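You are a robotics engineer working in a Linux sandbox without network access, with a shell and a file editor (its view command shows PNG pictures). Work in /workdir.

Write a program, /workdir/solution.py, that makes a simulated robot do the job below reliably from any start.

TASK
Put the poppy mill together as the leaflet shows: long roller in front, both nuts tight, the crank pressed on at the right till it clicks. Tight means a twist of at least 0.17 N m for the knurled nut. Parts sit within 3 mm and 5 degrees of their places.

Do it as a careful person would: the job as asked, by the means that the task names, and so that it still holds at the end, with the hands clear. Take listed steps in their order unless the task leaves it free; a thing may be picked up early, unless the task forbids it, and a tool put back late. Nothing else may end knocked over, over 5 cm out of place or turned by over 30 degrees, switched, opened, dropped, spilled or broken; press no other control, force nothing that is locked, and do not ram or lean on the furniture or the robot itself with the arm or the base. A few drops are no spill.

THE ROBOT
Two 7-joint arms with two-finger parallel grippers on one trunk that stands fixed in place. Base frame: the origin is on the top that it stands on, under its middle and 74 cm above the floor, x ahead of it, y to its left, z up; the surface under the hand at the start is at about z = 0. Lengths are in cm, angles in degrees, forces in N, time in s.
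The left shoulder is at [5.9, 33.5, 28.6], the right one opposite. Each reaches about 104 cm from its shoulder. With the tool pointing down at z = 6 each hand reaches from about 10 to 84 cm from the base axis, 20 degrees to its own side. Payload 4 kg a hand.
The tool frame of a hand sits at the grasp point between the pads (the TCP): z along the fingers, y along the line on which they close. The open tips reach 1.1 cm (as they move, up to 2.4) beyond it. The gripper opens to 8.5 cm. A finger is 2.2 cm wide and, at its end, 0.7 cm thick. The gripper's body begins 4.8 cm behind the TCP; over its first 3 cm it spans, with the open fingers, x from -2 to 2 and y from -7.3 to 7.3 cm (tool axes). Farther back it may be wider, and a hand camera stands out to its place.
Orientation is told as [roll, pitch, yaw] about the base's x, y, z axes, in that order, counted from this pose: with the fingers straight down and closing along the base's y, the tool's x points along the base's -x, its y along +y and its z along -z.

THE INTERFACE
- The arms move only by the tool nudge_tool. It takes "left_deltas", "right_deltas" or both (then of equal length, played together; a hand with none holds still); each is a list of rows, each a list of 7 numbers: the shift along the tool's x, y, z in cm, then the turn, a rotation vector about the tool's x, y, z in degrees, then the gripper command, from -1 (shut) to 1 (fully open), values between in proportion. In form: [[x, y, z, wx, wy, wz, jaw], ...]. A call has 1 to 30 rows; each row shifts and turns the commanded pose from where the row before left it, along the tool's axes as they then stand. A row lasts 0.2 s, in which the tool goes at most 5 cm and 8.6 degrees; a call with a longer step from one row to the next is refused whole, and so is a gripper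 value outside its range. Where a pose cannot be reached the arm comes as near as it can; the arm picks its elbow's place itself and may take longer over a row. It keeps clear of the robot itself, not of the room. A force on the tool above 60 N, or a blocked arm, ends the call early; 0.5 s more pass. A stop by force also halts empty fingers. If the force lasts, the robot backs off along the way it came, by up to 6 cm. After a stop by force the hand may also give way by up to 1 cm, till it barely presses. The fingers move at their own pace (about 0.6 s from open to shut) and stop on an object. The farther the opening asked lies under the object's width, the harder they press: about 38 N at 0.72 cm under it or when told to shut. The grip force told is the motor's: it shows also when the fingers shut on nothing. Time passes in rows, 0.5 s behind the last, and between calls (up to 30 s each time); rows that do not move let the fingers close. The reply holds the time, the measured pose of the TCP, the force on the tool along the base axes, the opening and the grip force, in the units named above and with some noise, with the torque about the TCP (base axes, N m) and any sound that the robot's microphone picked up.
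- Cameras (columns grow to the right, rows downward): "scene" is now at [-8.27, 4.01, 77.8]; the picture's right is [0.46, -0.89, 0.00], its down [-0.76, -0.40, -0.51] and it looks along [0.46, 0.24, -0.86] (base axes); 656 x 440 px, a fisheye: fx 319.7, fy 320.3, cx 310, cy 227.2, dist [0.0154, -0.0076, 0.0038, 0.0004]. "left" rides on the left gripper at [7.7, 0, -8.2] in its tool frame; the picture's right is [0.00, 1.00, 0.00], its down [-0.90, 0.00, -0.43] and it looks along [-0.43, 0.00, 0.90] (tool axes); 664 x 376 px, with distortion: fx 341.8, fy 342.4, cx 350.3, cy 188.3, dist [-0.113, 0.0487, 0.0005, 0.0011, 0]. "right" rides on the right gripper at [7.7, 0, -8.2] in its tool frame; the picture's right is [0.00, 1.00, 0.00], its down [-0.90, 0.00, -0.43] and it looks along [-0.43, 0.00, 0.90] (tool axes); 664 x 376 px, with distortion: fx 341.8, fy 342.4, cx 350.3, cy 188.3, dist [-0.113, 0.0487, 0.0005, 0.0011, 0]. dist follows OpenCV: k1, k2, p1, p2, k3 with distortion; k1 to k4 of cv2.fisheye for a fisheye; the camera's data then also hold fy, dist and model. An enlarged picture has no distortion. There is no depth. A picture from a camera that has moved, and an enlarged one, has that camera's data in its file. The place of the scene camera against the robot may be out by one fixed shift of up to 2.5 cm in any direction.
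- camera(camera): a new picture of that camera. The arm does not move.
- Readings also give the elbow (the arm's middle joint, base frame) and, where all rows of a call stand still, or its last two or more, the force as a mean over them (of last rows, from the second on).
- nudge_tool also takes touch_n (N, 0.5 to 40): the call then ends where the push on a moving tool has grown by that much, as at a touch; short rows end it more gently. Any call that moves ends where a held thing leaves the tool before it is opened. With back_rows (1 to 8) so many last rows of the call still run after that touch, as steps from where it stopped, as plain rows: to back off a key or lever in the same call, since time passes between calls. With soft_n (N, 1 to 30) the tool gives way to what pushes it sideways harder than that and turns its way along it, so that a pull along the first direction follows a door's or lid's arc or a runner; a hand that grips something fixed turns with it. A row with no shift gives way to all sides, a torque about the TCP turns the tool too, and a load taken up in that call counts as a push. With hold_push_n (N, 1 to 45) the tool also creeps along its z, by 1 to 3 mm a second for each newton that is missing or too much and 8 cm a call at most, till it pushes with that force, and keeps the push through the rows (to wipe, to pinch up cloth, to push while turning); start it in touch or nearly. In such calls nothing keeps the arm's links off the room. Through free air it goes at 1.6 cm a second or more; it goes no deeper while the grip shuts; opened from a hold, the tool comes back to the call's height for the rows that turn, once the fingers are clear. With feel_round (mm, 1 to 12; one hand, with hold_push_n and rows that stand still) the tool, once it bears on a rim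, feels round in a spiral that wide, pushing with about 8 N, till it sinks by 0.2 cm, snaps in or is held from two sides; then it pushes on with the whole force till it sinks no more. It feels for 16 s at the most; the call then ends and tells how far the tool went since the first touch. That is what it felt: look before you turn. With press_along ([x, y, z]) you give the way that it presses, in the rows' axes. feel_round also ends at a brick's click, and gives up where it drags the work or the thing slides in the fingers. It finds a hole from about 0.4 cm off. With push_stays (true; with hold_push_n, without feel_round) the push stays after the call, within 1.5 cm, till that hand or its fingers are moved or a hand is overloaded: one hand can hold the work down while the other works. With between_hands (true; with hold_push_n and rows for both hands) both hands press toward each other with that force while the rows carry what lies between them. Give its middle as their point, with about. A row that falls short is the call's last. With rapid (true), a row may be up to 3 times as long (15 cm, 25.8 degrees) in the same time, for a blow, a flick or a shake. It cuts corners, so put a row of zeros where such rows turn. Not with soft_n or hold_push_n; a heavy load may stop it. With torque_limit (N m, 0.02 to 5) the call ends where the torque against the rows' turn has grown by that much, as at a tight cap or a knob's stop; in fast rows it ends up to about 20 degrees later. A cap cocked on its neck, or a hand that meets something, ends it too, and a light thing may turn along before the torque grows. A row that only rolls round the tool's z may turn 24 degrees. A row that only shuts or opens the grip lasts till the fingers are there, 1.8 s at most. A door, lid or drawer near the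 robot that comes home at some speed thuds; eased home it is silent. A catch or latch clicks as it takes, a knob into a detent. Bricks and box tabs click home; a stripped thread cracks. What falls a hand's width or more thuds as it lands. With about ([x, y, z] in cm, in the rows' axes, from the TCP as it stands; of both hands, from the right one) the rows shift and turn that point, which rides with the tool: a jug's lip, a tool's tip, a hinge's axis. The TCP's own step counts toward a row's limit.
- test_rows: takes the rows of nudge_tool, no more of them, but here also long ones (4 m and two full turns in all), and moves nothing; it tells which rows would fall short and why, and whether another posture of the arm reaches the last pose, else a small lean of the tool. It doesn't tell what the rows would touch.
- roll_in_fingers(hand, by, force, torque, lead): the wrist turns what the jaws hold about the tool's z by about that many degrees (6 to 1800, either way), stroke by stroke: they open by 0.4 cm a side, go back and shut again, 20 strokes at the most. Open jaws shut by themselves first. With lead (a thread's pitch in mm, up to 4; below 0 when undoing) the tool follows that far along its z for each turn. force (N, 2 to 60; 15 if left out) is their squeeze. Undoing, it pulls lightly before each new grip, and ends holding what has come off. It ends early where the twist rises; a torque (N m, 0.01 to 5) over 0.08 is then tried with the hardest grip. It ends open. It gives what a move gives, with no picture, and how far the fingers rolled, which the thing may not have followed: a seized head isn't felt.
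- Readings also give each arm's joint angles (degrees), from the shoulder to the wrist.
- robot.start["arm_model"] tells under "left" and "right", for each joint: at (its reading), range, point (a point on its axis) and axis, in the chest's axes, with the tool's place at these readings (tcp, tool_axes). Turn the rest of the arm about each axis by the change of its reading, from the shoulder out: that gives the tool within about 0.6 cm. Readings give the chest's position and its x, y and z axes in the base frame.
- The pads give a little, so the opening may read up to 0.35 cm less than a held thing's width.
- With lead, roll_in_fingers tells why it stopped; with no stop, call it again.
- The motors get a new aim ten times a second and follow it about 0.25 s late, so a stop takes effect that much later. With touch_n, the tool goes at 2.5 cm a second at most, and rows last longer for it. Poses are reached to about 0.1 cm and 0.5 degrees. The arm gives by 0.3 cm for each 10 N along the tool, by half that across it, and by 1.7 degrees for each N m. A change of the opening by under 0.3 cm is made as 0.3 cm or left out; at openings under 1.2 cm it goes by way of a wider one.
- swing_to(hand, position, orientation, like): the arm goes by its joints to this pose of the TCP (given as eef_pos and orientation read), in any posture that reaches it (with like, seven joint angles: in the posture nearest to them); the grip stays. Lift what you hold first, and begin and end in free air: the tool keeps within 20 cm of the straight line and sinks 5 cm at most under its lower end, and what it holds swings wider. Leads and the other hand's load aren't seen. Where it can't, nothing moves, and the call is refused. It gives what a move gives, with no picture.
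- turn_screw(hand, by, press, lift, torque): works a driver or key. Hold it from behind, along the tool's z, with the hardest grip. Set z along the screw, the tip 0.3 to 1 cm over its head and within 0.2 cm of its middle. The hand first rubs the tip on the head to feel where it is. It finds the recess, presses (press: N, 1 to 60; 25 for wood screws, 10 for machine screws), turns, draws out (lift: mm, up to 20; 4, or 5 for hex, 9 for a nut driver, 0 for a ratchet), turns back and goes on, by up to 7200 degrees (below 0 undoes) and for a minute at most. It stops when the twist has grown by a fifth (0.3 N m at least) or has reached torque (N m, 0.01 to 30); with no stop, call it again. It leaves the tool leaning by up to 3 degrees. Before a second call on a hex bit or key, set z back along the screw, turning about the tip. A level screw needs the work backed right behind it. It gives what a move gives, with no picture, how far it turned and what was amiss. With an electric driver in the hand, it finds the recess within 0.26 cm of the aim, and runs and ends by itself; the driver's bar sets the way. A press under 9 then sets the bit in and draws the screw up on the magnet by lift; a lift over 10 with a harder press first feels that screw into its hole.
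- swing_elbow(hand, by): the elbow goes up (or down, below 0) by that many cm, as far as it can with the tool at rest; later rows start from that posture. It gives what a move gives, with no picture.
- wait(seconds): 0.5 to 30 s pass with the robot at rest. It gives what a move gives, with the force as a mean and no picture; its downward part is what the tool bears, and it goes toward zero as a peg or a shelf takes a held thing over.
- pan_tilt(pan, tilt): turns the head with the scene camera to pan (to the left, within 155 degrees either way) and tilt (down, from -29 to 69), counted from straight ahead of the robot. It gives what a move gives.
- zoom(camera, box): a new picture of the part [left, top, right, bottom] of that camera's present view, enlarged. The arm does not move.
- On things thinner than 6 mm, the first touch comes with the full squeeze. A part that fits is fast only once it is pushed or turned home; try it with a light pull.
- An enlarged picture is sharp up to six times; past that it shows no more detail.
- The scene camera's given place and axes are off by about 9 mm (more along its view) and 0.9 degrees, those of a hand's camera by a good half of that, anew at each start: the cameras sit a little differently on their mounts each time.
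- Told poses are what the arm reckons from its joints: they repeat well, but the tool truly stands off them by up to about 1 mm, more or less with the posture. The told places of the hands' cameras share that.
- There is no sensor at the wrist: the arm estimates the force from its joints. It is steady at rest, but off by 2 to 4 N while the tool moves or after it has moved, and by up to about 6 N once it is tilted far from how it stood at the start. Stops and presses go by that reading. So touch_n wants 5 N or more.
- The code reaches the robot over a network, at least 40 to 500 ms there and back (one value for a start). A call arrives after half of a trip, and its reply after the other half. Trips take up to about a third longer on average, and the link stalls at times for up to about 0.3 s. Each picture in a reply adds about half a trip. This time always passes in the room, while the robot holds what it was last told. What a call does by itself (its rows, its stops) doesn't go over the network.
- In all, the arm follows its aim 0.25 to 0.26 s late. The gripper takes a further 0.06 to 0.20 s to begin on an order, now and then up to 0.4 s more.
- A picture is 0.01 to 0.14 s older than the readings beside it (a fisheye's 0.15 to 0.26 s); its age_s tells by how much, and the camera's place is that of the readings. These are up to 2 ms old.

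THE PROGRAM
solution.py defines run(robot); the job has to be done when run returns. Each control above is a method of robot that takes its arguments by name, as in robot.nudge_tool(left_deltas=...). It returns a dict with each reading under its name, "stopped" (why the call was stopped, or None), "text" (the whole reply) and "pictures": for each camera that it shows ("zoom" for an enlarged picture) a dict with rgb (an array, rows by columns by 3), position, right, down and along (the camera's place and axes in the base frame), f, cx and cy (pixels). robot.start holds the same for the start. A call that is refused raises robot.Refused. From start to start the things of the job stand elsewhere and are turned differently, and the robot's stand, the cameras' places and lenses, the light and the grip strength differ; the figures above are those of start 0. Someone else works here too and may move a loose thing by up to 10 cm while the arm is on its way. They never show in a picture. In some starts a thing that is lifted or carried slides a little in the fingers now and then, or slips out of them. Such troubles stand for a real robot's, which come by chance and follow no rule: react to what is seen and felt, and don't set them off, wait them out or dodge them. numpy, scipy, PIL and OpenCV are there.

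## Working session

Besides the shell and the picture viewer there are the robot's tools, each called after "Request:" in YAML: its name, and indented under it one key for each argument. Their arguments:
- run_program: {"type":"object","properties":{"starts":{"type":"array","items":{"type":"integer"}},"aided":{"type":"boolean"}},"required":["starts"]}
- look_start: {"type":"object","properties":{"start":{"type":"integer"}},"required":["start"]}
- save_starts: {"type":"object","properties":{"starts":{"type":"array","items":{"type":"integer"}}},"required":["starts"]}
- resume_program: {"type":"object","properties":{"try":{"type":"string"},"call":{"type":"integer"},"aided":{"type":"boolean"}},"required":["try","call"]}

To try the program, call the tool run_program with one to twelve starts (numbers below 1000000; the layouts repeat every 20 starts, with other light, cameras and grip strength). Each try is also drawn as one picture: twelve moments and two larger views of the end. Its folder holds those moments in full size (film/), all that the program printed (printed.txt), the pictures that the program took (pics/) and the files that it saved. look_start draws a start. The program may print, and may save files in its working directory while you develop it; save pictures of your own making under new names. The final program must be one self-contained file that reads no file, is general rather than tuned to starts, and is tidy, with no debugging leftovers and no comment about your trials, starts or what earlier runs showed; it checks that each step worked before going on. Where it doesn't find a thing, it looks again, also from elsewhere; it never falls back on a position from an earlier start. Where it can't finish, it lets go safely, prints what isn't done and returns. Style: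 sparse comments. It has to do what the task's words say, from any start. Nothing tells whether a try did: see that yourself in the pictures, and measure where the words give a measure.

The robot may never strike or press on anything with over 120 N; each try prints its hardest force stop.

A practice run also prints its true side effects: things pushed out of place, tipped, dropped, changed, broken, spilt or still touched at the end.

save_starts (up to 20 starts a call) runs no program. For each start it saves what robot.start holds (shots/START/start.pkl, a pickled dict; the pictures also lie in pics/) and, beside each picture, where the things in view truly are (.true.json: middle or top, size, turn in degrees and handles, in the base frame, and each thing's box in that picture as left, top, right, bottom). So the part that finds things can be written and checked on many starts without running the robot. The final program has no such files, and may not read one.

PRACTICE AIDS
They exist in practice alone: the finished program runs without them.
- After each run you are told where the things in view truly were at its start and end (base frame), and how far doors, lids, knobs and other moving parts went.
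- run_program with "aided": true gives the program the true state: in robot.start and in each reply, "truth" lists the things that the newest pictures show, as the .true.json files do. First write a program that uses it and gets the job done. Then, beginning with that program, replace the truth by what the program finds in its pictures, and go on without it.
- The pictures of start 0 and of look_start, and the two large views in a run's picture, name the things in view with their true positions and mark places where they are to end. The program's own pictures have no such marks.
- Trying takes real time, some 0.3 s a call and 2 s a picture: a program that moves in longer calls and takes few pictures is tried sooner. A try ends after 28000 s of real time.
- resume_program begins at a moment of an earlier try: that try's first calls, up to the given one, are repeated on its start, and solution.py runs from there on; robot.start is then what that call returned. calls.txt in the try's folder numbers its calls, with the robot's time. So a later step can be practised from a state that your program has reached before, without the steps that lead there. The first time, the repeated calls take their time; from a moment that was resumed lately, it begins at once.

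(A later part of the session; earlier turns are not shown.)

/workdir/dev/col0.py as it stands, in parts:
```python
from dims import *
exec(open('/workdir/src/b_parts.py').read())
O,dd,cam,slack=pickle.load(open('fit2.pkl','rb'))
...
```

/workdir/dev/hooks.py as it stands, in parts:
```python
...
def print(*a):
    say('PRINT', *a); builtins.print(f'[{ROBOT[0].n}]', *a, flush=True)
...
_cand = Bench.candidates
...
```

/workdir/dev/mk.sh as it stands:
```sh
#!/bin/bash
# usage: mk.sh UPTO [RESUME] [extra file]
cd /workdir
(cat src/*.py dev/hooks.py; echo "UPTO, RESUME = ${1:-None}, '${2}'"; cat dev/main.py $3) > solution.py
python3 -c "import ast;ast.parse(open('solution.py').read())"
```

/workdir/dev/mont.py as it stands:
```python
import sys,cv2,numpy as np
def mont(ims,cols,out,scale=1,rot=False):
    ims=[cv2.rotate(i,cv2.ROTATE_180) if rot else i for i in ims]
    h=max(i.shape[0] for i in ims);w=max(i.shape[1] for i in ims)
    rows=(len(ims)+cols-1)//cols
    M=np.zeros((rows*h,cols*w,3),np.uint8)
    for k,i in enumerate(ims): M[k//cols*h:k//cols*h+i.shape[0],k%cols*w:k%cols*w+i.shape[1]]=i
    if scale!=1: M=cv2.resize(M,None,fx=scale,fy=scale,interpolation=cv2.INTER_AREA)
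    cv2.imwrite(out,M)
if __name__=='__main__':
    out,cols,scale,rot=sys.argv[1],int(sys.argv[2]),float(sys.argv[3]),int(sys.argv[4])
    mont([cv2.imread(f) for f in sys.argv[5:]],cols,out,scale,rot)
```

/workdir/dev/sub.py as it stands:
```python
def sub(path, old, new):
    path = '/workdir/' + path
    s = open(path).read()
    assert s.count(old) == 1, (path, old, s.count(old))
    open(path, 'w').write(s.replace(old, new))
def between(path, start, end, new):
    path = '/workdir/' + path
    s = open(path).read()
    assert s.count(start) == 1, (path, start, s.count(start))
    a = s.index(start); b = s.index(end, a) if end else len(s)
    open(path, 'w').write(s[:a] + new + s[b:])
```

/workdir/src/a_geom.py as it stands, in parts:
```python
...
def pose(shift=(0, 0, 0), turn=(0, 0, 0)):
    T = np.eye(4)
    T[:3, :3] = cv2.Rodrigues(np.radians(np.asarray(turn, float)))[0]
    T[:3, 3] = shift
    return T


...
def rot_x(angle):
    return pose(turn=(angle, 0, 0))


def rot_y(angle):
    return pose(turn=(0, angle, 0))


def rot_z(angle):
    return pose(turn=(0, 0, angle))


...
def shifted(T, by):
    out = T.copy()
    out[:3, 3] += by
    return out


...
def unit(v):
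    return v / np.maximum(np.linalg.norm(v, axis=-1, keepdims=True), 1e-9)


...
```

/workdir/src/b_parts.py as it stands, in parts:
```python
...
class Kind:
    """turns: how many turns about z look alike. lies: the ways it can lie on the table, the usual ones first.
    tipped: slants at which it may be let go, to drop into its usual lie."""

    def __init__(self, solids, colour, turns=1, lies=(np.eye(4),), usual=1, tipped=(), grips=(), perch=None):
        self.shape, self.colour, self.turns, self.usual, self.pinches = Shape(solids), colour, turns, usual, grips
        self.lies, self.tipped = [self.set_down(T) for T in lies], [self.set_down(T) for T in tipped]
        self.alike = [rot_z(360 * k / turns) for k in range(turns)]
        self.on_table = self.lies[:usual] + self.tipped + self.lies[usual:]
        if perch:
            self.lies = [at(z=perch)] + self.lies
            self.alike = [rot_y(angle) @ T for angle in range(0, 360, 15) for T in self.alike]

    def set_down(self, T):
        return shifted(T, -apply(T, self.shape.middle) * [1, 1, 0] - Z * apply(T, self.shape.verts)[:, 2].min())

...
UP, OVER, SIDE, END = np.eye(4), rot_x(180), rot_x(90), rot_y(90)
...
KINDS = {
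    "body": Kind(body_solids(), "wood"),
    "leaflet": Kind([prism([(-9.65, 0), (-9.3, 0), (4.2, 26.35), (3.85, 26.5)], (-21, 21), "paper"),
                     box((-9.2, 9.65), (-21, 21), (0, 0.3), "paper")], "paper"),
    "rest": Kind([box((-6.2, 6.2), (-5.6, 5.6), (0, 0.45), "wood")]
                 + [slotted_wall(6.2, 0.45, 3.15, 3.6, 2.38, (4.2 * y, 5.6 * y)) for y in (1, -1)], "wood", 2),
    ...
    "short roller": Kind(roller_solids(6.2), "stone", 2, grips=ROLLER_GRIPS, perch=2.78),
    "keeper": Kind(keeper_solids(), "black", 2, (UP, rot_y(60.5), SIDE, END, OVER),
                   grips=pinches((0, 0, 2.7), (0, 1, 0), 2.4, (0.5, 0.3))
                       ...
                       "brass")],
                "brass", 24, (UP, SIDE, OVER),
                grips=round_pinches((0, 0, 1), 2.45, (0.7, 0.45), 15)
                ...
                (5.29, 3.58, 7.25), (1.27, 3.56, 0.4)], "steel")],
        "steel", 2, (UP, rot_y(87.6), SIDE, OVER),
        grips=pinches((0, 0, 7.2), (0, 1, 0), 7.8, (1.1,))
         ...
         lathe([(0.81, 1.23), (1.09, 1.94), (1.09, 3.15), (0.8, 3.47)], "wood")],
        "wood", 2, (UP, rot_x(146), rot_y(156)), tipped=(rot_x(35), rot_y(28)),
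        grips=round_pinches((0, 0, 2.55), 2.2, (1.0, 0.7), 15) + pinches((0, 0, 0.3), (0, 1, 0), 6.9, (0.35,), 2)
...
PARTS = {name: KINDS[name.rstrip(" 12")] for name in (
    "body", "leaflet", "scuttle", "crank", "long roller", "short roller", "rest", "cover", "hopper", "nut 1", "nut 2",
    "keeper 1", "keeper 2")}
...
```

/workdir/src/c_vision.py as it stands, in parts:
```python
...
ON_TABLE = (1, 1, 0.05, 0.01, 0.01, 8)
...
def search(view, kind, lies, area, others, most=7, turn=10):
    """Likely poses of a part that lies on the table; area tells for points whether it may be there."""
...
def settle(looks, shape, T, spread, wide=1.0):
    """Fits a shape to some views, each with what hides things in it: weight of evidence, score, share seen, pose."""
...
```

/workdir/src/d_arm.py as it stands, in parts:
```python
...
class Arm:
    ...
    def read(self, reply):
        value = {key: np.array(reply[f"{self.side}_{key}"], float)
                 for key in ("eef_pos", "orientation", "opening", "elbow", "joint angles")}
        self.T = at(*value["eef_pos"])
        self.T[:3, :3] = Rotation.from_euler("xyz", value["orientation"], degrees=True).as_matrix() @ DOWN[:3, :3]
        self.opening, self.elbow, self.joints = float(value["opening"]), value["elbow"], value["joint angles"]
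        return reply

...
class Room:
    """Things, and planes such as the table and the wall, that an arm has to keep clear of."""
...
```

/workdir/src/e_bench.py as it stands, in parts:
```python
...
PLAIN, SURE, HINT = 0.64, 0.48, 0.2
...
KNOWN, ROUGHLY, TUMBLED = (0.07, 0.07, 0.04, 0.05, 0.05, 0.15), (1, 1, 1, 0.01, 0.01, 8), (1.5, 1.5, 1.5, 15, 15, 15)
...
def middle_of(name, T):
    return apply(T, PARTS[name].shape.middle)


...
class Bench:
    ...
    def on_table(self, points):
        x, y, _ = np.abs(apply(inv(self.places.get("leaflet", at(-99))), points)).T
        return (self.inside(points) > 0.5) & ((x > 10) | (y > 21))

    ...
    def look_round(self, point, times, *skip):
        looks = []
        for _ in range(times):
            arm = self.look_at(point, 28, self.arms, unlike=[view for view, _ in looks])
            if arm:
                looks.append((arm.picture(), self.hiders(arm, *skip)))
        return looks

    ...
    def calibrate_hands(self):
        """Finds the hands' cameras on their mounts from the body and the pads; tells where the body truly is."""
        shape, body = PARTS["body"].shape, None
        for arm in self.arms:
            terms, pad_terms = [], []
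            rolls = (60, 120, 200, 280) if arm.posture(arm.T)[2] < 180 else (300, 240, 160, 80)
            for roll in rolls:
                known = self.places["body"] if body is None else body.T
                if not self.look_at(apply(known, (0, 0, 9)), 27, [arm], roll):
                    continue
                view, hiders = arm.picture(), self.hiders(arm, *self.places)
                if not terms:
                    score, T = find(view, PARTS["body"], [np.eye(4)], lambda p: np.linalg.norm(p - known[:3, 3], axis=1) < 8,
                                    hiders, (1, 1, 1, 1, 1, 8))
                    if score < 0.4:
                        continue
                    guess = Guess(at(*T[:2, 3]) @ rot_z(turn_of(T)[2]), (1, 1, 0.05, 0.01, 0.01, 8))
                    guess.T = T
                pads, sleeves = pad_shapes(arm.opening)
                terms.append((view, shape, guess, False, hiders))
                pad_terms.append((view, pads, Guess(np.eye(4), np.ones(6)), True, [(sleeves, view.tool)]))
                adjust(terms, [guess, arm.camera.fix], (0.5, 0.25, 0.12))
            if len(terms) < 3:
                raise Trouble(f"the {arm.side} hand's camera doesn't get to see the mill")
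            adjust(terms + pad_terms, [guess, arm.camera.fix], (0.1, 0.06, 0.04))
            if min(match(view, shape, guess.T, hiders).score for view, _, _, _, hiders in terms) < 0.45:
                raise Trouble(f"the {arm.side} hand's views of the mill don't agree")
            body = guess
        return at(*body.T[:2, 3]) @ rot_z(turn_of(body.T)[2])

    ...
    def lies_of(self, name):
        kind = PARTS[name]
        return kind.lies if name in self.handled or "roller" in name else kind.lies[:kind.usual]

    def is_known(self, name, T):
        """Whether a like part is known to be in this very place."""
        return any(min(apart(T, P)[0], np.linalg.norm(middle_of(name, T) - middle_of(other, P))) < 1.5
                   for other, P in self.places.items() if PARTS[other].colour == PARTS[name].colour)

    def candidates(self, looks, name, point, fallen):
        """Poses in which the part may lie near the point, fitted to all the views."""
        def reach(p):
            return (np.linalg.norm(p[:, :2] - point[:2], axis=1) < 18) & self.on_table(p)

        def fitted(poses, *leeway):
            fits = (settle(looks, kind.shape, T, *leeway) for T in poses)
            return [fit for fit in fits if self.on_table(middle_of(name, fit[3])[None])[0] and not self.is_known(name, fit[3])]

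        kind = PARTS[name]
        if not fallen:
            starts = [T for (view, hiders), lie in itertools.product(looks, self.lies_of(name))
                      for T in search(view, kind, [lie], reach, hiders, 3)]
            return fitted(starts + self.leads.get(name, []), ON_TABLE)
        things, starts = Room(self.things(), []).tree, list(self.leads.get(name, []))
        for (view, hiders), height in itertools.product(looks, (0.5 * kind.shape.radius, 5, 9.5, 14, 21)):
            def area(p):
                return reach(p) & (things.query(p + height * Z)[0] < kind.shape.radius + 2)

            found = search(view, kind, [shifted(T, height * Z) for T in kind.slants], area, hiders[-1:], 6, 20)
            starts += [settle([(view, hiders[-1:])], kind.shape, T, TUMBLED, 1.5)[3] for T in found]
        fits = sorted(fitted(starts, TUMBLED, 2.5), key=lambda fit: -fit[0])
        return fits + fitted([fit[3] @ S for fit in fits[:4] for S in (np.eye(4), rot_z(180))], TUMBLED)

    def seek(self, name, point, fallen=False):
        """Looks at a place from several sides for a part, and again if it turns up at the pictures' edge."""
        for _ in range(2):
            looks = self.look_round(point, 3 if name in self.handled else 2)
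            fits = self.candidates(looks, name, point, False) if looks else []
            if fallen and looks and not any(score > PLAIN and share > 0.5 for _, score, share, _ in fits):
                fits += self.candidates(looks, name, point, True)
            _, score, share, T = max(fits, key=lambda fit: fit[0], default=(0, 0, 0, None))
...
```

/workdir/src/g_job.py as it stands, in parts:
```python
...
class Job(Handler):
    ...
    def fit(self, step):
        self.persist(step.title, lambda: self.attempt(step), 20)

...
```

```bash
cd /workdir; cut -c1-210 runs/042_start515/say.txt | grep -v "travel\|anchor\|<lambda>" | sed -n 8,70p
```

```text
[340 970s]   cand hopper False [23.92  0.37  0.76] [  13.65    3.72    8.35    1.93 -179.99   -0.  ] 7.8s
[340 970s] choose hopper NONE {} 0.8s
[340 970s] MAKE WAY hopper
[340 970s] choose hopper NONE {} 0.2s
[340 970s] choose hopper NONE {} 0.1s
[340 970s] choose hopper left w 0.38 open 2.58 pick [15.87  8.12  8.  ] tilt 15 roll 322 play 18 put [49.6  31.72 10.98] tilt 75 roll 174 play 38 0.2s
[340 970s] choose hopper left w 0.38 open 2.58 pick [15.87  8.12  8.  ] tilt 15 roll 322 play 18 put [46.52 43.75 10.98] tilt 75 roll 190 play 18 0.6s
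[343 993s]   straighten right [-95.4  35.7 -98.2  76.2  36.9 105.5  71.8] [-46.5   8.7  -1.1  77.8  -0.2  93.2 110.3]
[346 998s]   match inspect hopper [0.79 0.99]
[346 998s]   inspect hopper [10.86  7.83  3.79 90.23  4.12  3.87] moved [0.08 0.35]
[349 1002s]   feel short -0.01 err [ 0.03  0.07  0.01 -0.    0.26  0.06] F [0.4, -1.3, 3.5]
[350 1004s]   jaws 0.0 0.49 F [1.6, -1.2, 2.6]
[353 1008s] PRINT LAY hopper [50. 42.] [1]
[359 1026s]   match measure hopper [0.81 0.76]
[359 1026s]   sight hold [-0.05 -0.02  0.15] [ 0.76 -1.11 -0.06]
[361 1030s]   feel short 0.17 err [-0.19 -0.    0.02  0.14 -0.4  -0.15] F [-0.8, -0.4, 1.6]
[362 1031s]   jaws 2.49 2.49 F [0.0, -0.9, 0.9]
[364 1033s]   match inspect hopper [0.24 1.  ]
[364 1033s] PRINT hopper: the hopper isn't where it was
[364 1033s] FIND AGAIN
[373 1038s]   find scene hopper 0.55 [ 49.74  41.39   5.91  89.56  50.08 -93.39]
[383 1058s]   looks 3 at [47.53 37.79  6.09]
[383 1058s]   cand hopper False [95.52  0.41  0.94] [ 49.67  41.16   5.77  88.56  51.04 -92.34] 7.3s
[383 1058s]   cand hopper False [83.62  0.4   0.93] [ 49.68  41.13   5.78  45.04 -78.9   47.69] 7.3s
[383 1058s]   cand hopper False [83.51  0.41  0.91] [ 45.48  34.18   5.9  -44.42  79.23  46.33] 7.3s
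[392 1076s]   looks 3 at [48.07 37.94  1.  ]
[392 1076s]   cand hopper False [39.35  0.38  0.76] [ 45.61  34.2    5.94 -45.34  78.87  47.28] 7.8s
[392 1076s]   cand hopper False [36.62  0.36  0.78] [ 49.85  41.81   5.91  87.31  52.2  -91.05] 7.8s
[392 1076s]   cand hopper False [34.67  0.36  0.78] [ 49.8   41.82   5.92  46.61 -78.27  49.33] 7.8s
[392 1076s]   cand hopper True [259.63   0.65   0.77] [ 49.88  41.52   5.95  48.23 -83.8   45.46] 3.2s
[392 1076s]   cand hopper True [257.11   0.65   0.76] [ 49.88  41.52   5.95  93.86  54.   -88.8 ] 3.2s
[401 1098s]   looks 3 at [47.75 37.88  5.71]
[401 1098s]   cand hopper False [108.25   0.44   0.92] [ 49.9   41.29   5.79  89.33  50.3  -93.16] 7.7s
[401 1098s]   cand hopper False [91.79  0.43  0.92] [ 49.94  41.29   5.82  44.05 -79.28  46.66] 7.7s
[401 1098s]   cand hopper False [82.37  0.4   0.92] [ 45.53  34.09   5.82 -44.62  79.15  46.53] 7.7s
[401 1098s]   cand hopper True [357.5    0.7    0.92] [ 49.95  41.5    6.02  94.25  53.73 -88.9 ] 3.3s
[401 1098s]   cand hopper True [355.96   0.7    0.92] [ 49.95  41.5    6.02  47.93 -84.07  45.22] 3.3s
[401 1098s] choose hopper left w 7.8 open 8.5 pick [46.14 35.08  5.84] tilt 48 roll 188 play 24 put [29.6   0.03 19.01] tilt 45 roll 43 play 23 0.0s
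[406 1119s]   match inspect hopper [0.7 1. ]
[406 1119s]   inspect hopper [ 49.87  41.46   6.01  93.88  53.76 -88.64] moved [0.09 0.43]
[409 1124s]   feel short -0.14 err [-0.    0.07  0.14  0.06  0.2  -0.18] F [-1.6, 1.6, 2.4]
[410 1126s]   jaws 0.0 7.8 F [-2.2, 1.1, 3.5]
[416 1136s]   match measure hopper [0.84 0.89]
[416 1136s]   sight hold [-0.08 -0.03 -0.05] [-0.03 -0.21  0.31]
[419 1144s]   feel short 0.87 err [ 0.6   0.19 -0.62 -0.28  0.19  0.47] F [-1.0, -2.5, 0.1]
[419 1144s] PRINT caught hopper
[423 1147s]   match measure hopper [0.85 0.89]
[423 1147s]   sight hold [ 0.07 -0.01  0.07] [ 0.24  0.91 -0.08]
[426 1155s]   feel short 0.16 err [ 0.07  0.09 -0.16  0.02 -0.19 -0.18] F [-0.1, 0.5, 5.2]
[427 1156s]   jaws 8.5 8.53 F [-0.2, -0.3, 1.9]
[429 1158s]   match measure hopper [0.73 1.  ]
[429 1158s]   match measure hopper [0.73 1.  ]
[429 1158s] CHECK hopper [-0.14 -0.07 11.59 -0.18  0.5   0.1 ]
[429 1158s] ==== STEP cover
[429 1158s] choose cover right w 2.2 open 4.4 pick [ 36.8  -29.35   4.04] tilt 0 roll 114 play 10 put [29.82 -0.01 23.31] tilt 1 roll 174 play 39 1.1s
[434 1169s]   match inspect cover [0.87 1.  ]
[434 1169s]   inspect cover [  36.76  -29.41   -0.06    0.07   -0.07 -167.16] moved [0.08 0.22]
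[437 1174s]   feel short 0.04 err [-0.08  0.11 -0.04 -0.24  0.02  0.14] F [-0.3, -3.4, 0.3]
[438 1175s]   jaws 0.0 2.15 F [-0.3, -3.5, 0.3]
[444 1182s]   match measure cover [0.87 0.78]
[444 1182s]   sight hold [ 0.01 -0.02  0.01] [ 0.21 -0.75 -0.06]
[447 1189s]   feel short -0.07 err [ 0.02 -0.04  0.07 -0.13  0.05  0.11] F [-0.3, -3.6, -0.4]
[448 1190s]   feel short 0.2 err [-0.06 -0.02 -0.21  0.16  0.15  0.31] F [-2.5, -4.5, 3.0]
```

```bash
cd /workdir; export OMP_NUM_THREADS=1 OPENBLAS_NUM_THREADS=1; cat > dev/m4.py <<'E'
exec(open('/workdir/dev/env.py').read())
print(pose(turn=(94.25,53.73,-88.9))[2], rot_y(87.6)[2], rot_y(92.5)[2])
for name in ('scuttle','keeper','nut','crank','hopper','cover'):
    k=KINDS[name]; sh=k.shape; V=sh.verts; t=sh.tris
    vol=np.einsum('ij,ij->i',V[t[:,0]],np.cross(V[t[:,1]],V[t[:,2]]))/6; com=(vol[:,None]*V[t].sum(1)/4).sum(0)/vol.sum()
    H=ConvexHull(V); faces={}
    for s,e in zip(H.simplices,H.equations): faces.setdefault(tuple(np.round(e,3)),[]).append(s)
    print(name,'com',com)
    for e,ss in faces.items():
        n=np.array(e[:3]); h=-(n@com+e[3]); p=com+n*h; P=V[np.unique(ss)]
        u=unit(np.cross(n,[.3,.5,.8])); w=np.cross(n,u); E=ConvexHull(np.c_[P@u,P@w]).equations
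        m=-(E[:,:2]@[p@u,p@w]+E[:,2]).max()
        if m>0.02:
            best=min(np.degrees(np.arccos(np.clip((L@S)[2,:3]@-n,-1,1))) for L in k.lies for S in k.alike)
            if name!='nut' or best>1: print('   up',(-n).round(2),'margin deg',round(np.degrees(np.arctan2(m,h)),1),'h',round(h,2),'nearest lie',round(best,1))
E
python3 dev/m4.py
```

```text
[-1.    0.   -0.06  0.  ] [-1.    0.    0.04  0.  ] [-1.    0.   -0.04  0.  ]
scuttle com [-0.3  0.   1.8]
   up [0. 0. 1.] margin deg 64.5 h 1.8 nearest lie 0.0
   up [-1. -0. -0.] margin deg 16.1 h 6.24 nearest lie 0.0
   up [0. 1. 0.] margin deg 25.5 h 3.78 nearest lie 0.0
   up [-0. -0. -1.] margin deg 50.7 h 3.1 nearest lie 0.0
   up [-0. -1. -0.] margin deg 25.5 h 3.78 nearest lie 0.0
keeper com [-0.    0.    2.17]
   up [ 0. -0. -1.] margin deg 49.2 h 1.03 nearest lie 0.0
   up [-1. -0. -0.] margin deg 2.3 h 3.38 nearest lie 0.0
   up [ 1. -0.  0.] margin deg 2.3 h 3.38 nearest lie 0.0
   up [-0. -0.  1.] margin deg 28.7 h 2.17 nearest lie 0.0
   up [ 0.  1. -0.] margin deg 40.8 h 1.19 nearest lie 0.0
   up [ 0.86 -0.    0.52] margin deg 10.8 h 2.97 nearest lie 1.8
   up [-0. -1. -0.] margin deg 40.8 h 1.19 nearest lie 0.0
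   up [-0.86  0.    0.52] margin deg 10.8 h 2.97 nearest lie 1.8
nut com [0.   0.   0.94]
   up [ 0.61  0.79 -0.  ] margin deg 7.5 h 1.25 nearest lie 7.5
   up [0.38 0.92 0.  ] margin deg 7.5 h 1.25 nearest lie 7.4
   up [-0.13  0.99  0.  ] margin deg 7.5 h 1.25 nearest lie 7.6
   up [0.13 0.99 0.  ] margin deg 7.5 h 1.25 nearest lie 7.6
   up [0.79 0.61 0.  ] margin deg 7.5 h 1.25 nearest lie 7.5
   up [ 0.79 -0.61 -0.  ] margin deg 7.5 h 1.25 nearest lie 7.5
   up [-0.61 -0.79 -0.  ] margin deg 7.5 h 1.25 nearest lie 7.5
   up [-0.79 -0.61 -0.  ] margin deg 7.5 h 1.25 nearest lie 7.5
   up [-0.79  0.61 -0.  ] margin deg 7.5 h 1.25 nearest lie 7.5
   up [0.99 0.13 0.  ] margin deg 7.5 h 1.25 nearest lie 7.6
   up [0.92 0.38 0.  ] margin deg 7.5 h 1.25 nearest lie 7.4
   up [-0.38 -0.92  0.  ] margin deg 7.5 h 1.25 nearest lie 7.4
   up [-0.13 -0.99 -0.  ] margin deg 7.5 h 1.25 nearest lie 7.6
   up [ 0.61 -0.79  0.  ] margin deg 7.5 h 1.25 nearest lie 7.5
   up [-0.99 -0.13  0.  ] margin deg 7.5 h 1.25 nearest lie 7.6
   up [-0.92 -0.38 -0.  ] margin deg 7.5 h 1.25 nearest lie 7.4
   up [-0.38  0.92 -0.  ] margin deg 7.5 h 1.25 nearest lie 7.4
   up [-0.61  0.79 -0.  ] margin deg 7.5 h 1.25 nearest lie 7.5
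   up [-0.99  0.13 -0.  ] margin deg 7.5 h 1.25 nearest lie 7.6
   up [-0.92  0.38  0.  ] margin deg 7.5 h 1.25 nearest lie 7.4
   up [ 0.13 -0.99 -0.  ] margin deg 7.5 h 1.25 nearest lie 7.6
   up [ 0.38 -0.92 -0.  ] margin deg 7.5 h 1.25 nearest lie 7.4
   up [ 0.99 -0.13 -0.  ] margin deg 7.5 h 1.25 nearest lie 7.6
   up [ 0.92 -0.38  0.  ] margin deg 7.5 h 1.25 nearest lie 7.4
   up [ 0.74 -0.1   0.67] margin deg 5.6 h 1.22 nearest lie 42.4
   up [0.74 0.1  0.67] margin deg 5.6 h 1.22 nearest lie 42.4
   up [-0.74  0.1   0.67] margin deg 5.6 h 1.22 nearest lie 42.4
   up [0.69 0.28 0.67] margin deg 5.6 h 1.22 nearest lie 42.4
   up [-0.45  0.59  0.67] margin deg 5.6 h 1.22 nearest lie 42.4
   up [ 0.69 -0.28  0.67] margin deg 5.6 h 1.22 nearest lie 42.4
   up [ 0.59 -0.45  0.67] margin deg 5.6 h 1.22 nearest lie 42.4
   up [0.59 0.45 0.67] margin deg 5.6 h 1.22 nearest lie 42.4
   up [-0.69  0.28  0.67] margin deg 5.6 h 1.22 nearest lie 42.4
   up [-0.59  0.45  0.67] margin deg 5.6 h 1.22 nearest lie 42.4
   up [ 0.45 -0.59  0.67] margin deg 5.6 h 1.22 nearest lie 42.4
   up [ 0.28 -0.69  0.67] margin deg 5.6 h 1.22 nearest lie 42.4
   up [0.45 0.59 0.67] margin deg 5.6 h 1.22 nearest lie 42.4
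   up [ 0.1  -0.74  0.67] margin deg 5.6 h 1.22 nearest lie 42.4
   up [-0.1  -0.74  0.67] margin deg 5.6 h 1.22 nearest lie 42.4
   up [-0.28 -0.69  0.67] margin deg 5.6 h 1.22 nearest lie 42.4
   up [0.28 0.69 0.67] margin deg 5.6 h 1.22 nearest lie 42.4
   up [-0.28  0.69  0.67] margin deg 5.6 h 1.22 nearest lie 42.4
   up [-0.74 -0.1   0.67] margin deg 5.6 h 1.22 nearest lie 42.4
   up [-0.69 -0.28  0.67] margin deg 5.6 h 1.22 nearest lie 42.4
   up [-0.45 -0.59  0.67] margin deg 5.6 h 1.22 nearest lie 42.4
   up [-0.59 -0.45  0.67] margin deg 5.6 h 1.22 nearest lie 42.4
   up [0.1  0.74 0.67] margin deg 5.6 h 1.22 nearest lie 42.4
   up [-0.1   0.74  0.67] margin deg 5.6 h 1.22 nearest lie 42.4
crank com [4.47 0.   2.14]
   up [-0. -0.  1.] margin deg 14.0 h 2.13 nearest lie 0.0
   up [-0.98  0.18  0.  ] margin deg 0.6 h 3.18 nearest lie 79.8
   up [-0.98 -0.18  0.  ] margin deg 0.6 h 3.18 nearest lie 79.8
   up [-0.01  1.   -0.  ] margin deg 47.2 h 1.02 nearest lie 1.0
   up [ 0.46 -0.06 -0.89] margin deg 1.1 h 2.53 nearest lie 87.4
   up [-0.01 -1.    0.  ] margin deg 47.2 h 1.02 nearest lie 1.0
   up [ 0.46  0.06 -0.89] margin deg 1.1 h 2.53 nearest lie 87.4
hopper com [0.   0.   3.28]
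   up [-0.  1.  0.] margin deg 40.2 h 3.88 nearest lie 0.0
   up [0. 0. 1.] margin deg 49.8 h 3.28 nearest lie 0.0
   up [ 1.   -0.   -0.04] margin deg 28.5 h 5.81 nearest lie 4.9
   up [-0. -0. -1.] margin deg 36.9 h 5.17 nearest lie 0.0
   up [ 0. -1.  0.] margin deg 40.2 h 3.88 nearest lie 0.0
   up [-1.   -0.   -0.04] margin deg 28.5 h 5.81 nearest lie 4.9
cover com [-0.   -0.    0.78]
   up [ 0.    0.56 -0.83] margin deg 14.6 h 2.68 nearest lie 0.9
   up [-0.   -0.56 -0.83] margin deg 14.6 h 2.68 nearest lie 0.9
   up [-0.41 -0.   -0.91] margin deg 4.5 h 2.78 nearest lie 1.8
   up [ 0.41 -0.   -0.91] margin deg 4.5 h 2.78 nearest lie 1.8
   up [-0.27 -0.2  -0.94] margin deg 2.0 h 2.8 nearest lie 14.4
   up [-0.27  0.2  -0.94] margin deg 2.0 h 2.8 nearest lie 14.4
   up [-0.21 -0.28 -0.94] margin deg 0.7 h 2.8 nearest lie 19.5
   up [-0.32 -0.13 -0.94] margin deg 1.2 h 2.8 nearest lie 9.3
   up [-0.32  0.13 -0.94] margin deg 1.2 h 2.8 nearest lie 9.3
   up [-0.21  0.28 -0.94] margin deg 0.7 h 2.8 nearest lie 19.5
   up [ 0.27 -0.2  -0.94] margin deg 2.0 h 2.8 nearest lie 14.4
   up [ 0.21  0.28 -0.94] margin deg 0.7 h 2.8 nearest lie 19.5
   up [ 0.27  0.2  -0.94] margin deg 2.0 h 2.8 nearest lie 14.4
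   up [ 0.21 -0.28 -0.94] margin deg 0.7 h 2.8 nearest lie 19.5
   up [ 0.32 -0.13 -0.94] margin deg 1.2 h 2.8 nearest lie 9.3
   up [ 0.32  0.13 -0.94] margin deg 1.2 h 2.8 nearest lie 9.3
   up [0. 0. 1.] margin deg 77.3 h 0.78 nearest lie 0.0
   up [ 0. -0. -1.] margin deg 16.5 h 2.69 nearest lie 24.0
```

```bash
cd /workdir; export OMP_NUM_THREADS=1 OPENBLAS_NUM_THREADS=1; python3 - <<'E'
exec(open('dev/sub.py').read())
sub('src/b_parts.py', '(UP, rot_y(87.6), SIDE, OVER)', '(UP, rot_y(92.5), SIDE, OVER)')
sub('src/b_parts.py', '''    tipped: slants at which it may be let go, to drop into its usual lie."""

    def __init__(self, solids, colour, turns=1, lies=(np.eye(4),), usual=1, tipped=(), grips=(), perch=None):''',
'''    shaky: lies that only a fall leads to. tipped: slants at which it may be let go, to drop into its usual lie."""

    def __init__(self, solids, colour, turns=1, lies=(np.eye(4),), usual=1, shaky=(), tipped=(), grips=(), perch=None):''')
sub('src/b_parts.py', '''        if perch:
''', '''        self.lies += [self.set_down(T) for T in shaky]
        if perch:
''')
sub('src/b_parts.py', '(UP, rot_y(60.5), SIDE, END, OVER),', '(UP, rot_y(59.5), SIDE, OVER), shaky=(END,),')
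sub('src/b_parts.py', '"brass", 24, (UP, SIDE, OVER),', '"brass", 24, (UP, SIDE, OVER), shaky=(rot_x(48),),')
sub('src/b_parts.py', '(UP, rot_x(146), rot_y(156)), tipped', '(UP, rot_x(146), rot_y(156)), shaky=(OVER,), tipped')
between('src/e_bench.py', '    def candidates(self', '            if score < 0.4:\n                return False', '''    def candidates(self, looks, name, point, fallen):
        """Poses in which the part may lie near the point, fitted to all the views; if fallen, also askew or on things."""
        def reach(p):
            return (np.linalg.norm(p[:, :2] - point[:2], axis=1) < 18) & self.on_table(p)

        def fitted(poses, *leeway):
            fits = sorted((settle(looks, kind.shape, T, *leeway) for T in poses), key=lambda fit: -fit[0])
            return [fit for fit in fits if self.on_table(middle_of(name, fit[3])[None])[0] and not self.is_known(name, fit[3])]

        kind, leads = PARTS[name], self.leads.get(name, [])
        lying = fitted([T for (view, hiders), lie in itertools.product(looks, self.lies_of(name))
                        for T in search(view, kind, [lie], reach, hiders, 3)] + leads, ON_TABLE)
        if not fallen or any(score > PLAIN and share > 0.5 for _, score, share, _ in lying):
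            return lying
        things, starts = Room(self.things(), []).tree, leads + [fit[3] for fit in lying[:6]]
        for (view, hiders), height in itertools.product(looks, (0.5 * kind.shape.radius, 5, 9.5, 14, 21)):
            def area(p):
                return reach(p) & (things.query(p + height * Z)[0] < kind.shape.radius + 2)

            found = search(view, kind, [shifted(T, height * Z) for T in kind.slants], area, hiders[-1:], 6, 20)
            starts += [settle([(view, hiders[-1:])], kind.shape, T, TUMBLED, 1.5)[3] for T in found]
        askew = fitted(starts, TUMBLED, 2.5)
        return lying + askew + fitted([fit[3] @ S for fit in askew[:4] for S in (np.eye(4), rot_z(180))], TUMBLED)

    def seek(self, name, point, fallen=False):
        """Looks at a place from several sides for a part, and again if it turns up at the pictures' edge."""
        for _ in range(2):
            looks = self.look_round(point, 3 if name in self.handled else 2)
            fits = self.candidates(looks, name, point, fallen) if looks else []
            _, score, share, T = max(fits, key=lambda fit: fit[0], default=(0, 0, 0, None))
''')
E
grep -n "self.seek(" src/*.py; grep -n "LAY keeper" runs/0[34]*/say.txt | awk '{print $NF}' | sort | uniq -c; grep -h "inspect keeper" runs/0[234]*/say.txt | awk -F'[][]' '{print $4}' | awk '($4>20||$4<-20||$5>20||$5<-20)' | head -20
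```

```text
src/e_bench.py:337:                self.seek(name, self.hints.pop(name))
src/e_bench.py:342:                self.seek(name, np.r_[point[:2], np.max(below, initial=0) + 1], name in self.handled)
src/e_bench.py:349:                    self.seek(name, middle_of(name, T), name in self.handled)
     17 [0]
      1 [1]
      1 [2]
0.89 1.  
0.81 1.  
0.82 1.  
0.83 1.  
0.82 1.  
  55.57    9.65    3.2  -158.74  -84.79    0.09
0.76 1.  
66.38 12.47  1.21 89.69 -8.21 -8.19
0.83 1.  
44.05 19.53  1.18 89.94  0.07  0.05
0.83 1.  
44.07 19.5   1.2  89.91  0.1   0.06
0.84 1.  
44.08 19.67  1.21 90.07  0.15  0.08
0.83 1.  
44.06 19.69  1.21 90.    0.15  0.08
0.83 1.  
44.03 19.56  1.18 89.94  0.41  0.33
0.79 1.  
43.95 19.54  1.19 89.96  0.44  0.42
```

```bash
cd /workdir; export OMP_NUM_THREADS=1 OPENBLAS_NUM_THREADS=1; python3 - <<'E'
exec(open('dev/sub.py').read())
sub('src/e_bench.py', '''    def candidates(self, looks, name, point, fallen):
        """Poses in which the part may lie near the point, fitted to all the views; if fallen, also askew or on things."""''',
'''    def candidates(self, looks, name, point):
        """Poses that a part near the point may have, fitted to all the views; once handled, also askew or on things."""''')
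sub('src/e_bench.py', 'if not fallen or any(', 'if name not in self.handled or any(')
sub('src/e_bench.py', 'def seek(self, name, point, fallen=False):', 'def seek(self, name, point):')
sub('src/e_bench.py', 'self.candidates(looks, name, point, fallen) if looks', 'self.candidates(looks, name, point) if looks')
sub('src/e_bench.py', 'np.max(below, initial=0) + 1], name in self.handled)', 'np.max(below, initial=0) + 1])')
sub('src/e_bench.py', 'self.seek(name, middle_of(name, T), name in self.handled)', 'self.seek(name, middle_of(name, T))')
sub('dev/hooks.py', '''def candidates(self, looks, name, point, fallen):
    t0 = time.process_time(); r = _cand(self, looks, name, point, fallen);''', '''def candidates(self, looks, name, point):
    fallen = name in self.handled
    t0 = time.process_time(); r = _cand(self, looks, name, point);''')
E
dev/mk.sh None; (timeout 550 python3 dev/sim2.py 0 70 > /tmp/s2a.txt 2>&1 & timeout 550 python3 dev/sim2.py 70 140 > /tmp/s2b.txt 2>&1; wait); cat /tmp/s2a.txt /tmp/s2b.txt | grep -c OK; cat /tmp/s2a.txt /tmp/s2b.txt | grep -v OK | cut -c1-300
```

```text
137
14 BAD L 3 hopper lie 2 [26. -6.] 3s ! neither hand can get hold of the hopper
76 BAD L 11 hopper lie 1 [32. 18.] 20s untaken hopper right | untaken hopper right | untaken hopper right | untaken hopper right | untaken hopper right | untaken hopper right | untaken hopper right
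110 BAD L 12 cover lie 1 [ 57. -10.] 1s ! neither hand can get hold of the cover
```

Request:
run_program:
  starts: [506,508,509,510,511,512,514]

```text
start 506: the program ran to its end; ended at 1175 s after 518 calls; force stops 0; side effects: none; picture: runs/043_start506/film.png
truly, at the start (base frame, cm): meal scuttle middle [22.7, -9.9, 2.5], turned 119.0 degrees; long roller middle [31.7, -33.6, 2.8], turned 23.0 degrees; short roller middle [24.5, -35.2, 2.8], turned 23.0 degrees; axle keeper middle [48.3, -6.2, 1.6], turned 174.0 degrees; axle keeper middle [22.2, 3.1, 1.6], turned -74.0 degrees; seed hopper middle [53.8, 13.0, 4.3], turned 164.0 degrees; hopper cover middle [46.7, -26.9, 1.8], turned -112.0 degrees; knurled nut middle [42.7, 11.9, 0.8], turned -104.0 degrees; knurled nut middle [39.2, 20.3, 0.8], turned -93.0 degrees; mill crank middle [44.7, -42.1, 1.1], turned 142.0 degrees; leaflet middle [67.4, -38.8, 13.3], turned -90.0 degrees; roller rest middle [27.9, -33.7, 1.6], turned -67.0 degrees
truly, at the end (base frame, cm): meal scuttle middle [38.3, -9.9, 3.7], turned -90.0 degrees; long roller middle [37.9, -11.3, 9.6], turned 0.0 degrees; short roller middle [41.6, -10.0, 9.6], turned -180.0 degrees; axle keeper middle [39.8, -4.2, 11.8], turned 90.0 degrees; axle keeper middle [39.7, -15.7, 11.8], turned -90.0 degrees; seed hopper middle [39.8, -10.0, 15.9], turned -90.0 degrees; hopper cover middle [39.9, -10.0, 21.2], turned -90.0 degrees; knurled nut middle [39.8, -4.3, 14.2], turned -119.0 degrees; knurled nut middle [39.8, -15.7, 14.2], turned -122.0 degrees; mill crank middle [38.0, -20.2, 6.3], turned 0.0 degrees
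[72] LAY scuttle [49. 37.] [0]
[183] caught keeper 1
[280] crank: the crank slipped out of the fingers
[311] crank: the crank slipped out of the fingers
[342] crank: the crank has slid in the fingers and has to be taken anew
[344] LAY crank [ 43. -52.] [0]
[362] crank: the crank slipped out of the fingers
[402] PRESS False 24 [-1.  0. -0.] went 0.01
[415] PRESS True 32 [-1.  0. -0.] went 0.11
[431] hopper: the hopper slipped out of the fingers
[461] LAY hopper [52. 24.] [1]
[518] The poppy mill is put together.

start 508: the program ran to its end; ended at 1289 s after 542 calls; force stops 0; side effects: none; picture: runs/043_start508/film.png
truly, at the start (base frame, cm): meal scuttle middle [26.8, 25.4, 2.5], turned -121.0 degrees; long roller middle [27.0, -24.6, 2.8], turned 37.0 degrees; short roller middle [20.4, -27.8, 2.8], turned 37.0 degrees; axle keeper middle [50.0, 2.1, 1.6], turned 85.0 degrees; axle keeper middle [40.1, 19.0, 1.6], turned 77.0 degrees; seed hopper middle [21.9, -3.4, 4.3], turned 86.0 degrees; hopper cover middle [39.9, -33.1, 1.8], turned 8.0 degrees; knurled nut middle [34.8, 7.0, 0.8], turned 76.0 degrees; knurled nut middle [47.4, 16.3, 0.8], turned 171.0 degrees; mill crank middle [20.4, -44.9, 1.1], turned 98.0 degrees; roller rest middle [23.3, -25.6, 1.6], turned -53.0 degrees
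truly, at the end (base frame, cm): meal scuttle middle [38.2, -9.9, 3.7], turned -91.0 degrees; long roller middle [37.9, -11.3, 9.6], turned -180.0 degrees; short roller middle [41.7, -10.1, 9.6], turned 180.0 degrees; axle keeper middle [39.7, -4.2, 11.8], turned 90.0 degrees; axle keeper middle [39.8, -15.8, 11.8], turned 90.0 degrees; seed hopper middle [39.8, -10.1, 15.9], turned 90.0 degrees; hopper cover middle [39.9, -10.0, 21.2], turned 90.0 degrees; knurled nut middle [39.8, -4.3, 14.2], turned 71.0 degrees; knurled nut middle [39.8, -15.7, 14.2], turned 138.0 degrees; mill crank middle [37.9, -20.2, 6.3], turned 179.0 degrees
[69] LAY hopper [50. 34.] [0]
[71] scuttle: the hopper slipped out of the fingers
[99] LAY hopper [50. 34.] [0]
[121] scuttle: the scuttle slipped out of the fingers
[153] scuttle: the scuttle slipped out of the fingers
[266] right keeper: the keeper 1 isn't where it was
[311] left nut: the nut 2 slipped out of the fingers
[346] left nut: the nut 2 slipped out of the fingers
[379] left nut: the nut 2 slipped out of the fingers
[492] PRESS True 24 [-0.9  0.   0.5] went 0.17
[542] The poppy mill is put together.

start 509: the program ran to its end; ended at 912 s after 315 calls; force stops 0; side effects: none; picture: runs/043_start509/film.png
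truly, at the start (base frame, cm): meal scuttle middle [21.5, -7.3, 2.5], turned -10.0 degrees; long roller middle [26.3, -33.2, 2.8], turned -31.0 degrees; short roller middle [20.8, -28.3, 2.8], turned -31.0 degrees; axle keeper middle [43.2, 7.3, 1.6], turned 86.0 degrees; axle keeper middle [8.0, -5.8, 1.6], turned 162.0 degrees; seed hopper middle [24.0, 17.8, 4.3], turned 179.0 degrees; hopper cover middle [44.8, -38.6, 1.8], turned 142.0 degrees; knurled nut middle [45.0, 13.3, 0.8], turned -122.0 degrees; knurled nut middle [34.8, 23.2, 0.8], turned -85.0 degrees; mill crank middle [30.9, -47.5, 2.9], turned 179.0 degrees; leaflet middle [65.9, -42.9, 13.3], turned -86.0 degrees; roller rest middle [24.0, -30.2, 1.6], turned -121.0 degrees
truly, at the end (base frame, cm): meal scuttle middle [38.3, -10.1, 3.7], turned -90.0 degrees; long roller middle [38.0, -11.3, 9.6], turned 0.0 degrees; short roller middle [41.6, -9.9, 9.6], turned -180.0 degrees; axle keeper middle [39.8, -4.3, 11.8], turned 90.0 degrees; axle keeper middle [39.7, -15.7, 11.8], turned -90.0 degrees; seed hopper middle [39.8, -10.0, 15.9], turned 90.0 degrees; hopper cover middle [39.8, -10.0, 21.2], turned -90.0 degrees; knurled nut middle [39.8, -4.3, 14.2], turned -139.0 degrees; mill crank middle [38.0, -20.2, 6.3], turned 0.0 degrees
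[253] PRESS False 24 [-0. -0.  1.] went 0.34
[267] PRESS True 32 [-0. -0.  1.] went 0.1
[315] The poppy mill is put together.

start 510: the program ran to its end; ended at 1241 s after 542 calls; force stops 0; side effects: none; picture: runs/043_start510/film.png
truly, at the start (base frame, cm): meal scuttle middle [24.0, -2.1, 2.5], turned -98.0 degrees; long roller middle [22.1, -25.6, 2.8], turned -11.0 degrees; short roller middle [15.3, -22.9, 2.8], turned -11.0 degrees; axle keeper middle [25.2, 13.1, 1.6], turned -35.0 degrees; axle keeper middle [33.7, 18.8, 1.6], turned 160.0 degrees; seed hopper middle [56.2, 8.7, 4.3], turned -110.0 degrees; hopper cover middle [37.6, -28.4, 1.8], turned 169.0 degrees; knurled nut middle [39.5, 10.2, 0.8], turned 119.0 degrees; knurled nut middle [27.7, 24.1, 0.8], turned -65.0 degrees; mill crank middle [37.7, -48.0, 2.9], turned -153.0 degrees; leaflet middle [64.3, -43.5, 13.3], turned -85.0 degrees; roller rest middle [18.9, -23.6, 1.6], turned -101.0 degrees
truly, at the end (base frame, cm): meal scuttle middle [38.3, -10.1, 3.7], turned -90.0 degrees; long roller middle [38.0, -11.3, 9.6], turned 0.0 degrees; short roller middle [41.7, -10.0, 9.6], turned 0.0 degrees; axle keeper middle [39.9, -4.2, 11.8], turned -90.0 degrees; axle keeper middle [39.9, -15.7, 11.8], turned 90.0 degrees; seed hopper middle [39.8, -10.0, 15.9], turned -89.0 degrees; hopper cover middle [39.8, -10.0, 21.2], turned -89.0 degrees; knurled nut middle [39.8, -4.3, 14.2], turned 100.0 degrees; knurled nut middle [39.8, -15.7, 14.2], turned -108.0 degrees; mill crank middle [38.0, -20.2, 6.3], turned 1.0 degrees
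[202] right nut: the nut 1 slipped out of the fingers
[284] PRESS True 24 [-0.3  0.   0.9] went 0.86
[293] hopper: the hopper isn't where it was
[339] cover: the cover slipped out of the fingers
[376] caught cover
[385] caught cover
[393] caught cover
[400] caught cover
[408] caught cover
[416] caught cover
[423] caught cover
[430] caught cover
[431] cover: the cover doesn't go home
[434] LAY cover [46. 18.] [0]
[460] caught cover
[467] caught cover
[474] caught cover
[481] caught cover
[488] caught cover
[495] caught cover
[502] caught cover
[509] caught cover
[510] cover: the cover doesn't go home
[513] LAY cover [46. 18.] [0]
[542] The poppy mill is put together.

start 511: the program ran to its end; ended at 1226 s after 428 calls; force stops 0; side effects: none; picture: runs/043_start511/film.png
truly, at the start (base frame, cm): meal scuttle middle [50.3, -12.3, 2.5], turned 149.0 degrees; long roller middle [68.8, -14.7, 2.8], turned 108.0 degrees; short roller middle [69.7, -22.0, 2.8], turned 108.0 degrees; axle keeper middle [27.5, -16.0, 1.6], turned 59.0 degrees; axle keeper middle [39.9, 0.5, 1.6], turned 47.0 degrees; seed hopper middle [28.0, 12.1, 4.3], turned -169.0 degrees; hopper cover middle [75.7, 7.9, 1.8], turned -139.0 degrees; knurled nut middle [26.1, -5.1, 0.8], turned 123.0 degrees; knurled nut middle [21.4, -8.8, 0.8], turned 85.0 degrees; mill crank middle [79.9, -9.6, 2.9], turned -83.0 degrees
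truly, at the end (base frame, cm): meal scuttle middle [55.0, 3.3, 3.7], turned 0.0 degrees; long roller middle [56.3, 2.9, 9.6], turned -90.0 degrees; short roller middle [55.0, 6.6, 9.6], turned -90.0 degrees; axle keeper middle [60.7, 4.8, 11.8], turned 180.0 degrees; axle keeper middle [49.3, 4.8, 11.8], turned 0.0 degrees; seed hopper middle [55.0, 4.7, 15.9], turned -180.0 degrees; hopper cover middle [54.9, 4.7, 21.2], turned -180.0 degrees; knurled nut middle [49.3, 4.8, 14.2], turned 147.0 degrees; knurled nut middle [60.7, 4.8, 14.2], turned 126.0 degrees; mill crank middle [65.2, 2.9, 6.3], turned -94.0 degrees
[109] caught short roller
[116] caught short roller
[123] caught short roller
[130] caught short roller
[137] caught short roller
[144] caught short roller
[151] caught short roller
[158] caught short roller
[159] short roller: the short roller doesn't go home
[163] LAY short roller [46. 26.] [0]
[312] LAY crank [ 49. -22.] [2]
[332] LAY crank [24. -9.] [0]
[371] PRESS True 24 [-1.  0. -0.] went 0.13
[393] caught hopper
[428] The poppy mill is put together.

start 512: the program ran to its end; ended at 893 s after 317 calls; force stops 0; side effects: none; picture: runs/043_start512/film.png
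truly, at the start (base frame, cm): meal scuttle middle [16.8, -5.8, 2.5], turned -61.0 degrees; long roller middle [44.9, -32.0, 2.8], turned -3.0 degrees; short roller middle [37.8, -30.2, 2.8], turned -3.0 degrees; axle keeper middle [39.8, 7.5, 1.6], turned -9.0 degrees; axle keeper middle [24.8, 16.6, 1.6], turned -34.0 degrees; seed hopper middle [50.3, 14.9, 4.3], turned -20.0 degrees; hopper cover middle [55.3, -8.0, 1.8], turned -3.0 degrees; knurled nut middle [34.0, 18.0, 0.8], turned -90.0 degrees; knurled nut middle [23.0, 24.5, 0.8], turned 13.0 degrees; mill crank middle [36.5, -47.7, 1.1], turned -53.0 degrees; roller rest middle [41.4, -30.4, 1.6], turned -93.0 degrees; leaflet middle [62.3, -40.6, 13.3], turned -83.0 degrees
truly, at the end (base frame, cm): meal scuttle middle [38.3, -10.0, 3.7], turned -90.0 degrees; long roller middle [37.9, -11.3, 9.6], turned 0.0 degrees; short roller middle [41.7, -10.1, 9.6], turned -180.0 degrees; axle keeper middle [39.8, -4.3, 11.8], turned -90.0 degrees; axle keeper middle [39.7, -15.6, 11.8], turned -90.0 degrees; seed hopper middle [39.7, -10.1, 15.9], turned -89.0 degrees; hopper cover middle [39.7, -10.0, 21.2], turned 90.0 degrees; knurled nut middle [39.8, -4.3, 14.2], turned -103.0 degrees; knurled nut middle [39.8, -15.7, 14.2], turned -43.0 degrees; mill crank middle [38.0, -20.2, 6.3], turned 1.0 degrees
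[247] PRESS False 24 [ 1. -0.  0.] went 0.13
[258] PRESS True 26 [ 1. -0.  0.] went 0.12
[301] caught cover
[317] The poppy mill is put together.

start 514: the program ran to its end; ended at 845 s after 311 calls; force stops 0; side effects: none; picture: runs/043_start514/film.png
truly, at the start (base frame, cm): meal scuttle middle [17.5, 17.1, 2.5], turned -80.0 degrees; long roller middle [25.6, -26.5, 2.8], turned 32.0 degrees; short roller middle [18.8, -29.2, 2.8], turned 32.0 degrees; axle keeper middle [25.2, -11.5, 1.6], turned 76.0 degrees; axle keeper middle [30.7, 23.3, 1.6], turned -36.0 degrees; seed hopper middle [49.5, 8.0, 4.3], turned 49.0 degrees; hopper cover middle [40.8, -34.4, 1.8], turned -2.0 degrees; knurled nut middle [31.8, 14.2, 0.8], turned -105.0 degrees; knurled nut middle [40.5, 28.6, 0.8], turned -79.0 degrees; mill crank middle [25.2, -42.1, 1.1], turned 91.0 degrees; leaflet middle [62.7, -29.3, 13.3], turned -85.0 degrees; roller rest middle [21.9, -27.2, 1.6], turned -58.0 degrees
truly, at the end (base frame, cm): meal scuttle middle [38.3, -9.9, 3.7], turned -90.0 degrees; long roller middle [37.9, -11.3, 9.6], turned -180.0 degrees; short roller middle [41.6, -10.0, 9.6], turned 0.0 degrees; axle keeper middle [39.8, -4.3, 11.8], turned 90.0 degrees; axle keeper middle [39.8, -15.6, 11.8], turned -90.0 degrees; seed hopper middle [39.8, -10.0, 15.9], turned 90.0 degrees; hopper cover middle [39.9, -10.0, 21.2], turned 90.0 degrees; knurled nut middle [39.8, -4.3, 14.2], turned -123.0 degrees; knurled nut middle [39.8, -15.7, 14.2], turned -159.0 degrees; mill crank middle [37.9, -20.2, 6.3], turned 9.0 degrees
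[256] PRESS True 19 [-1.   0.   0.3] went 0.15
[278] caught hopper
[311] The poppy mill is put together.
```

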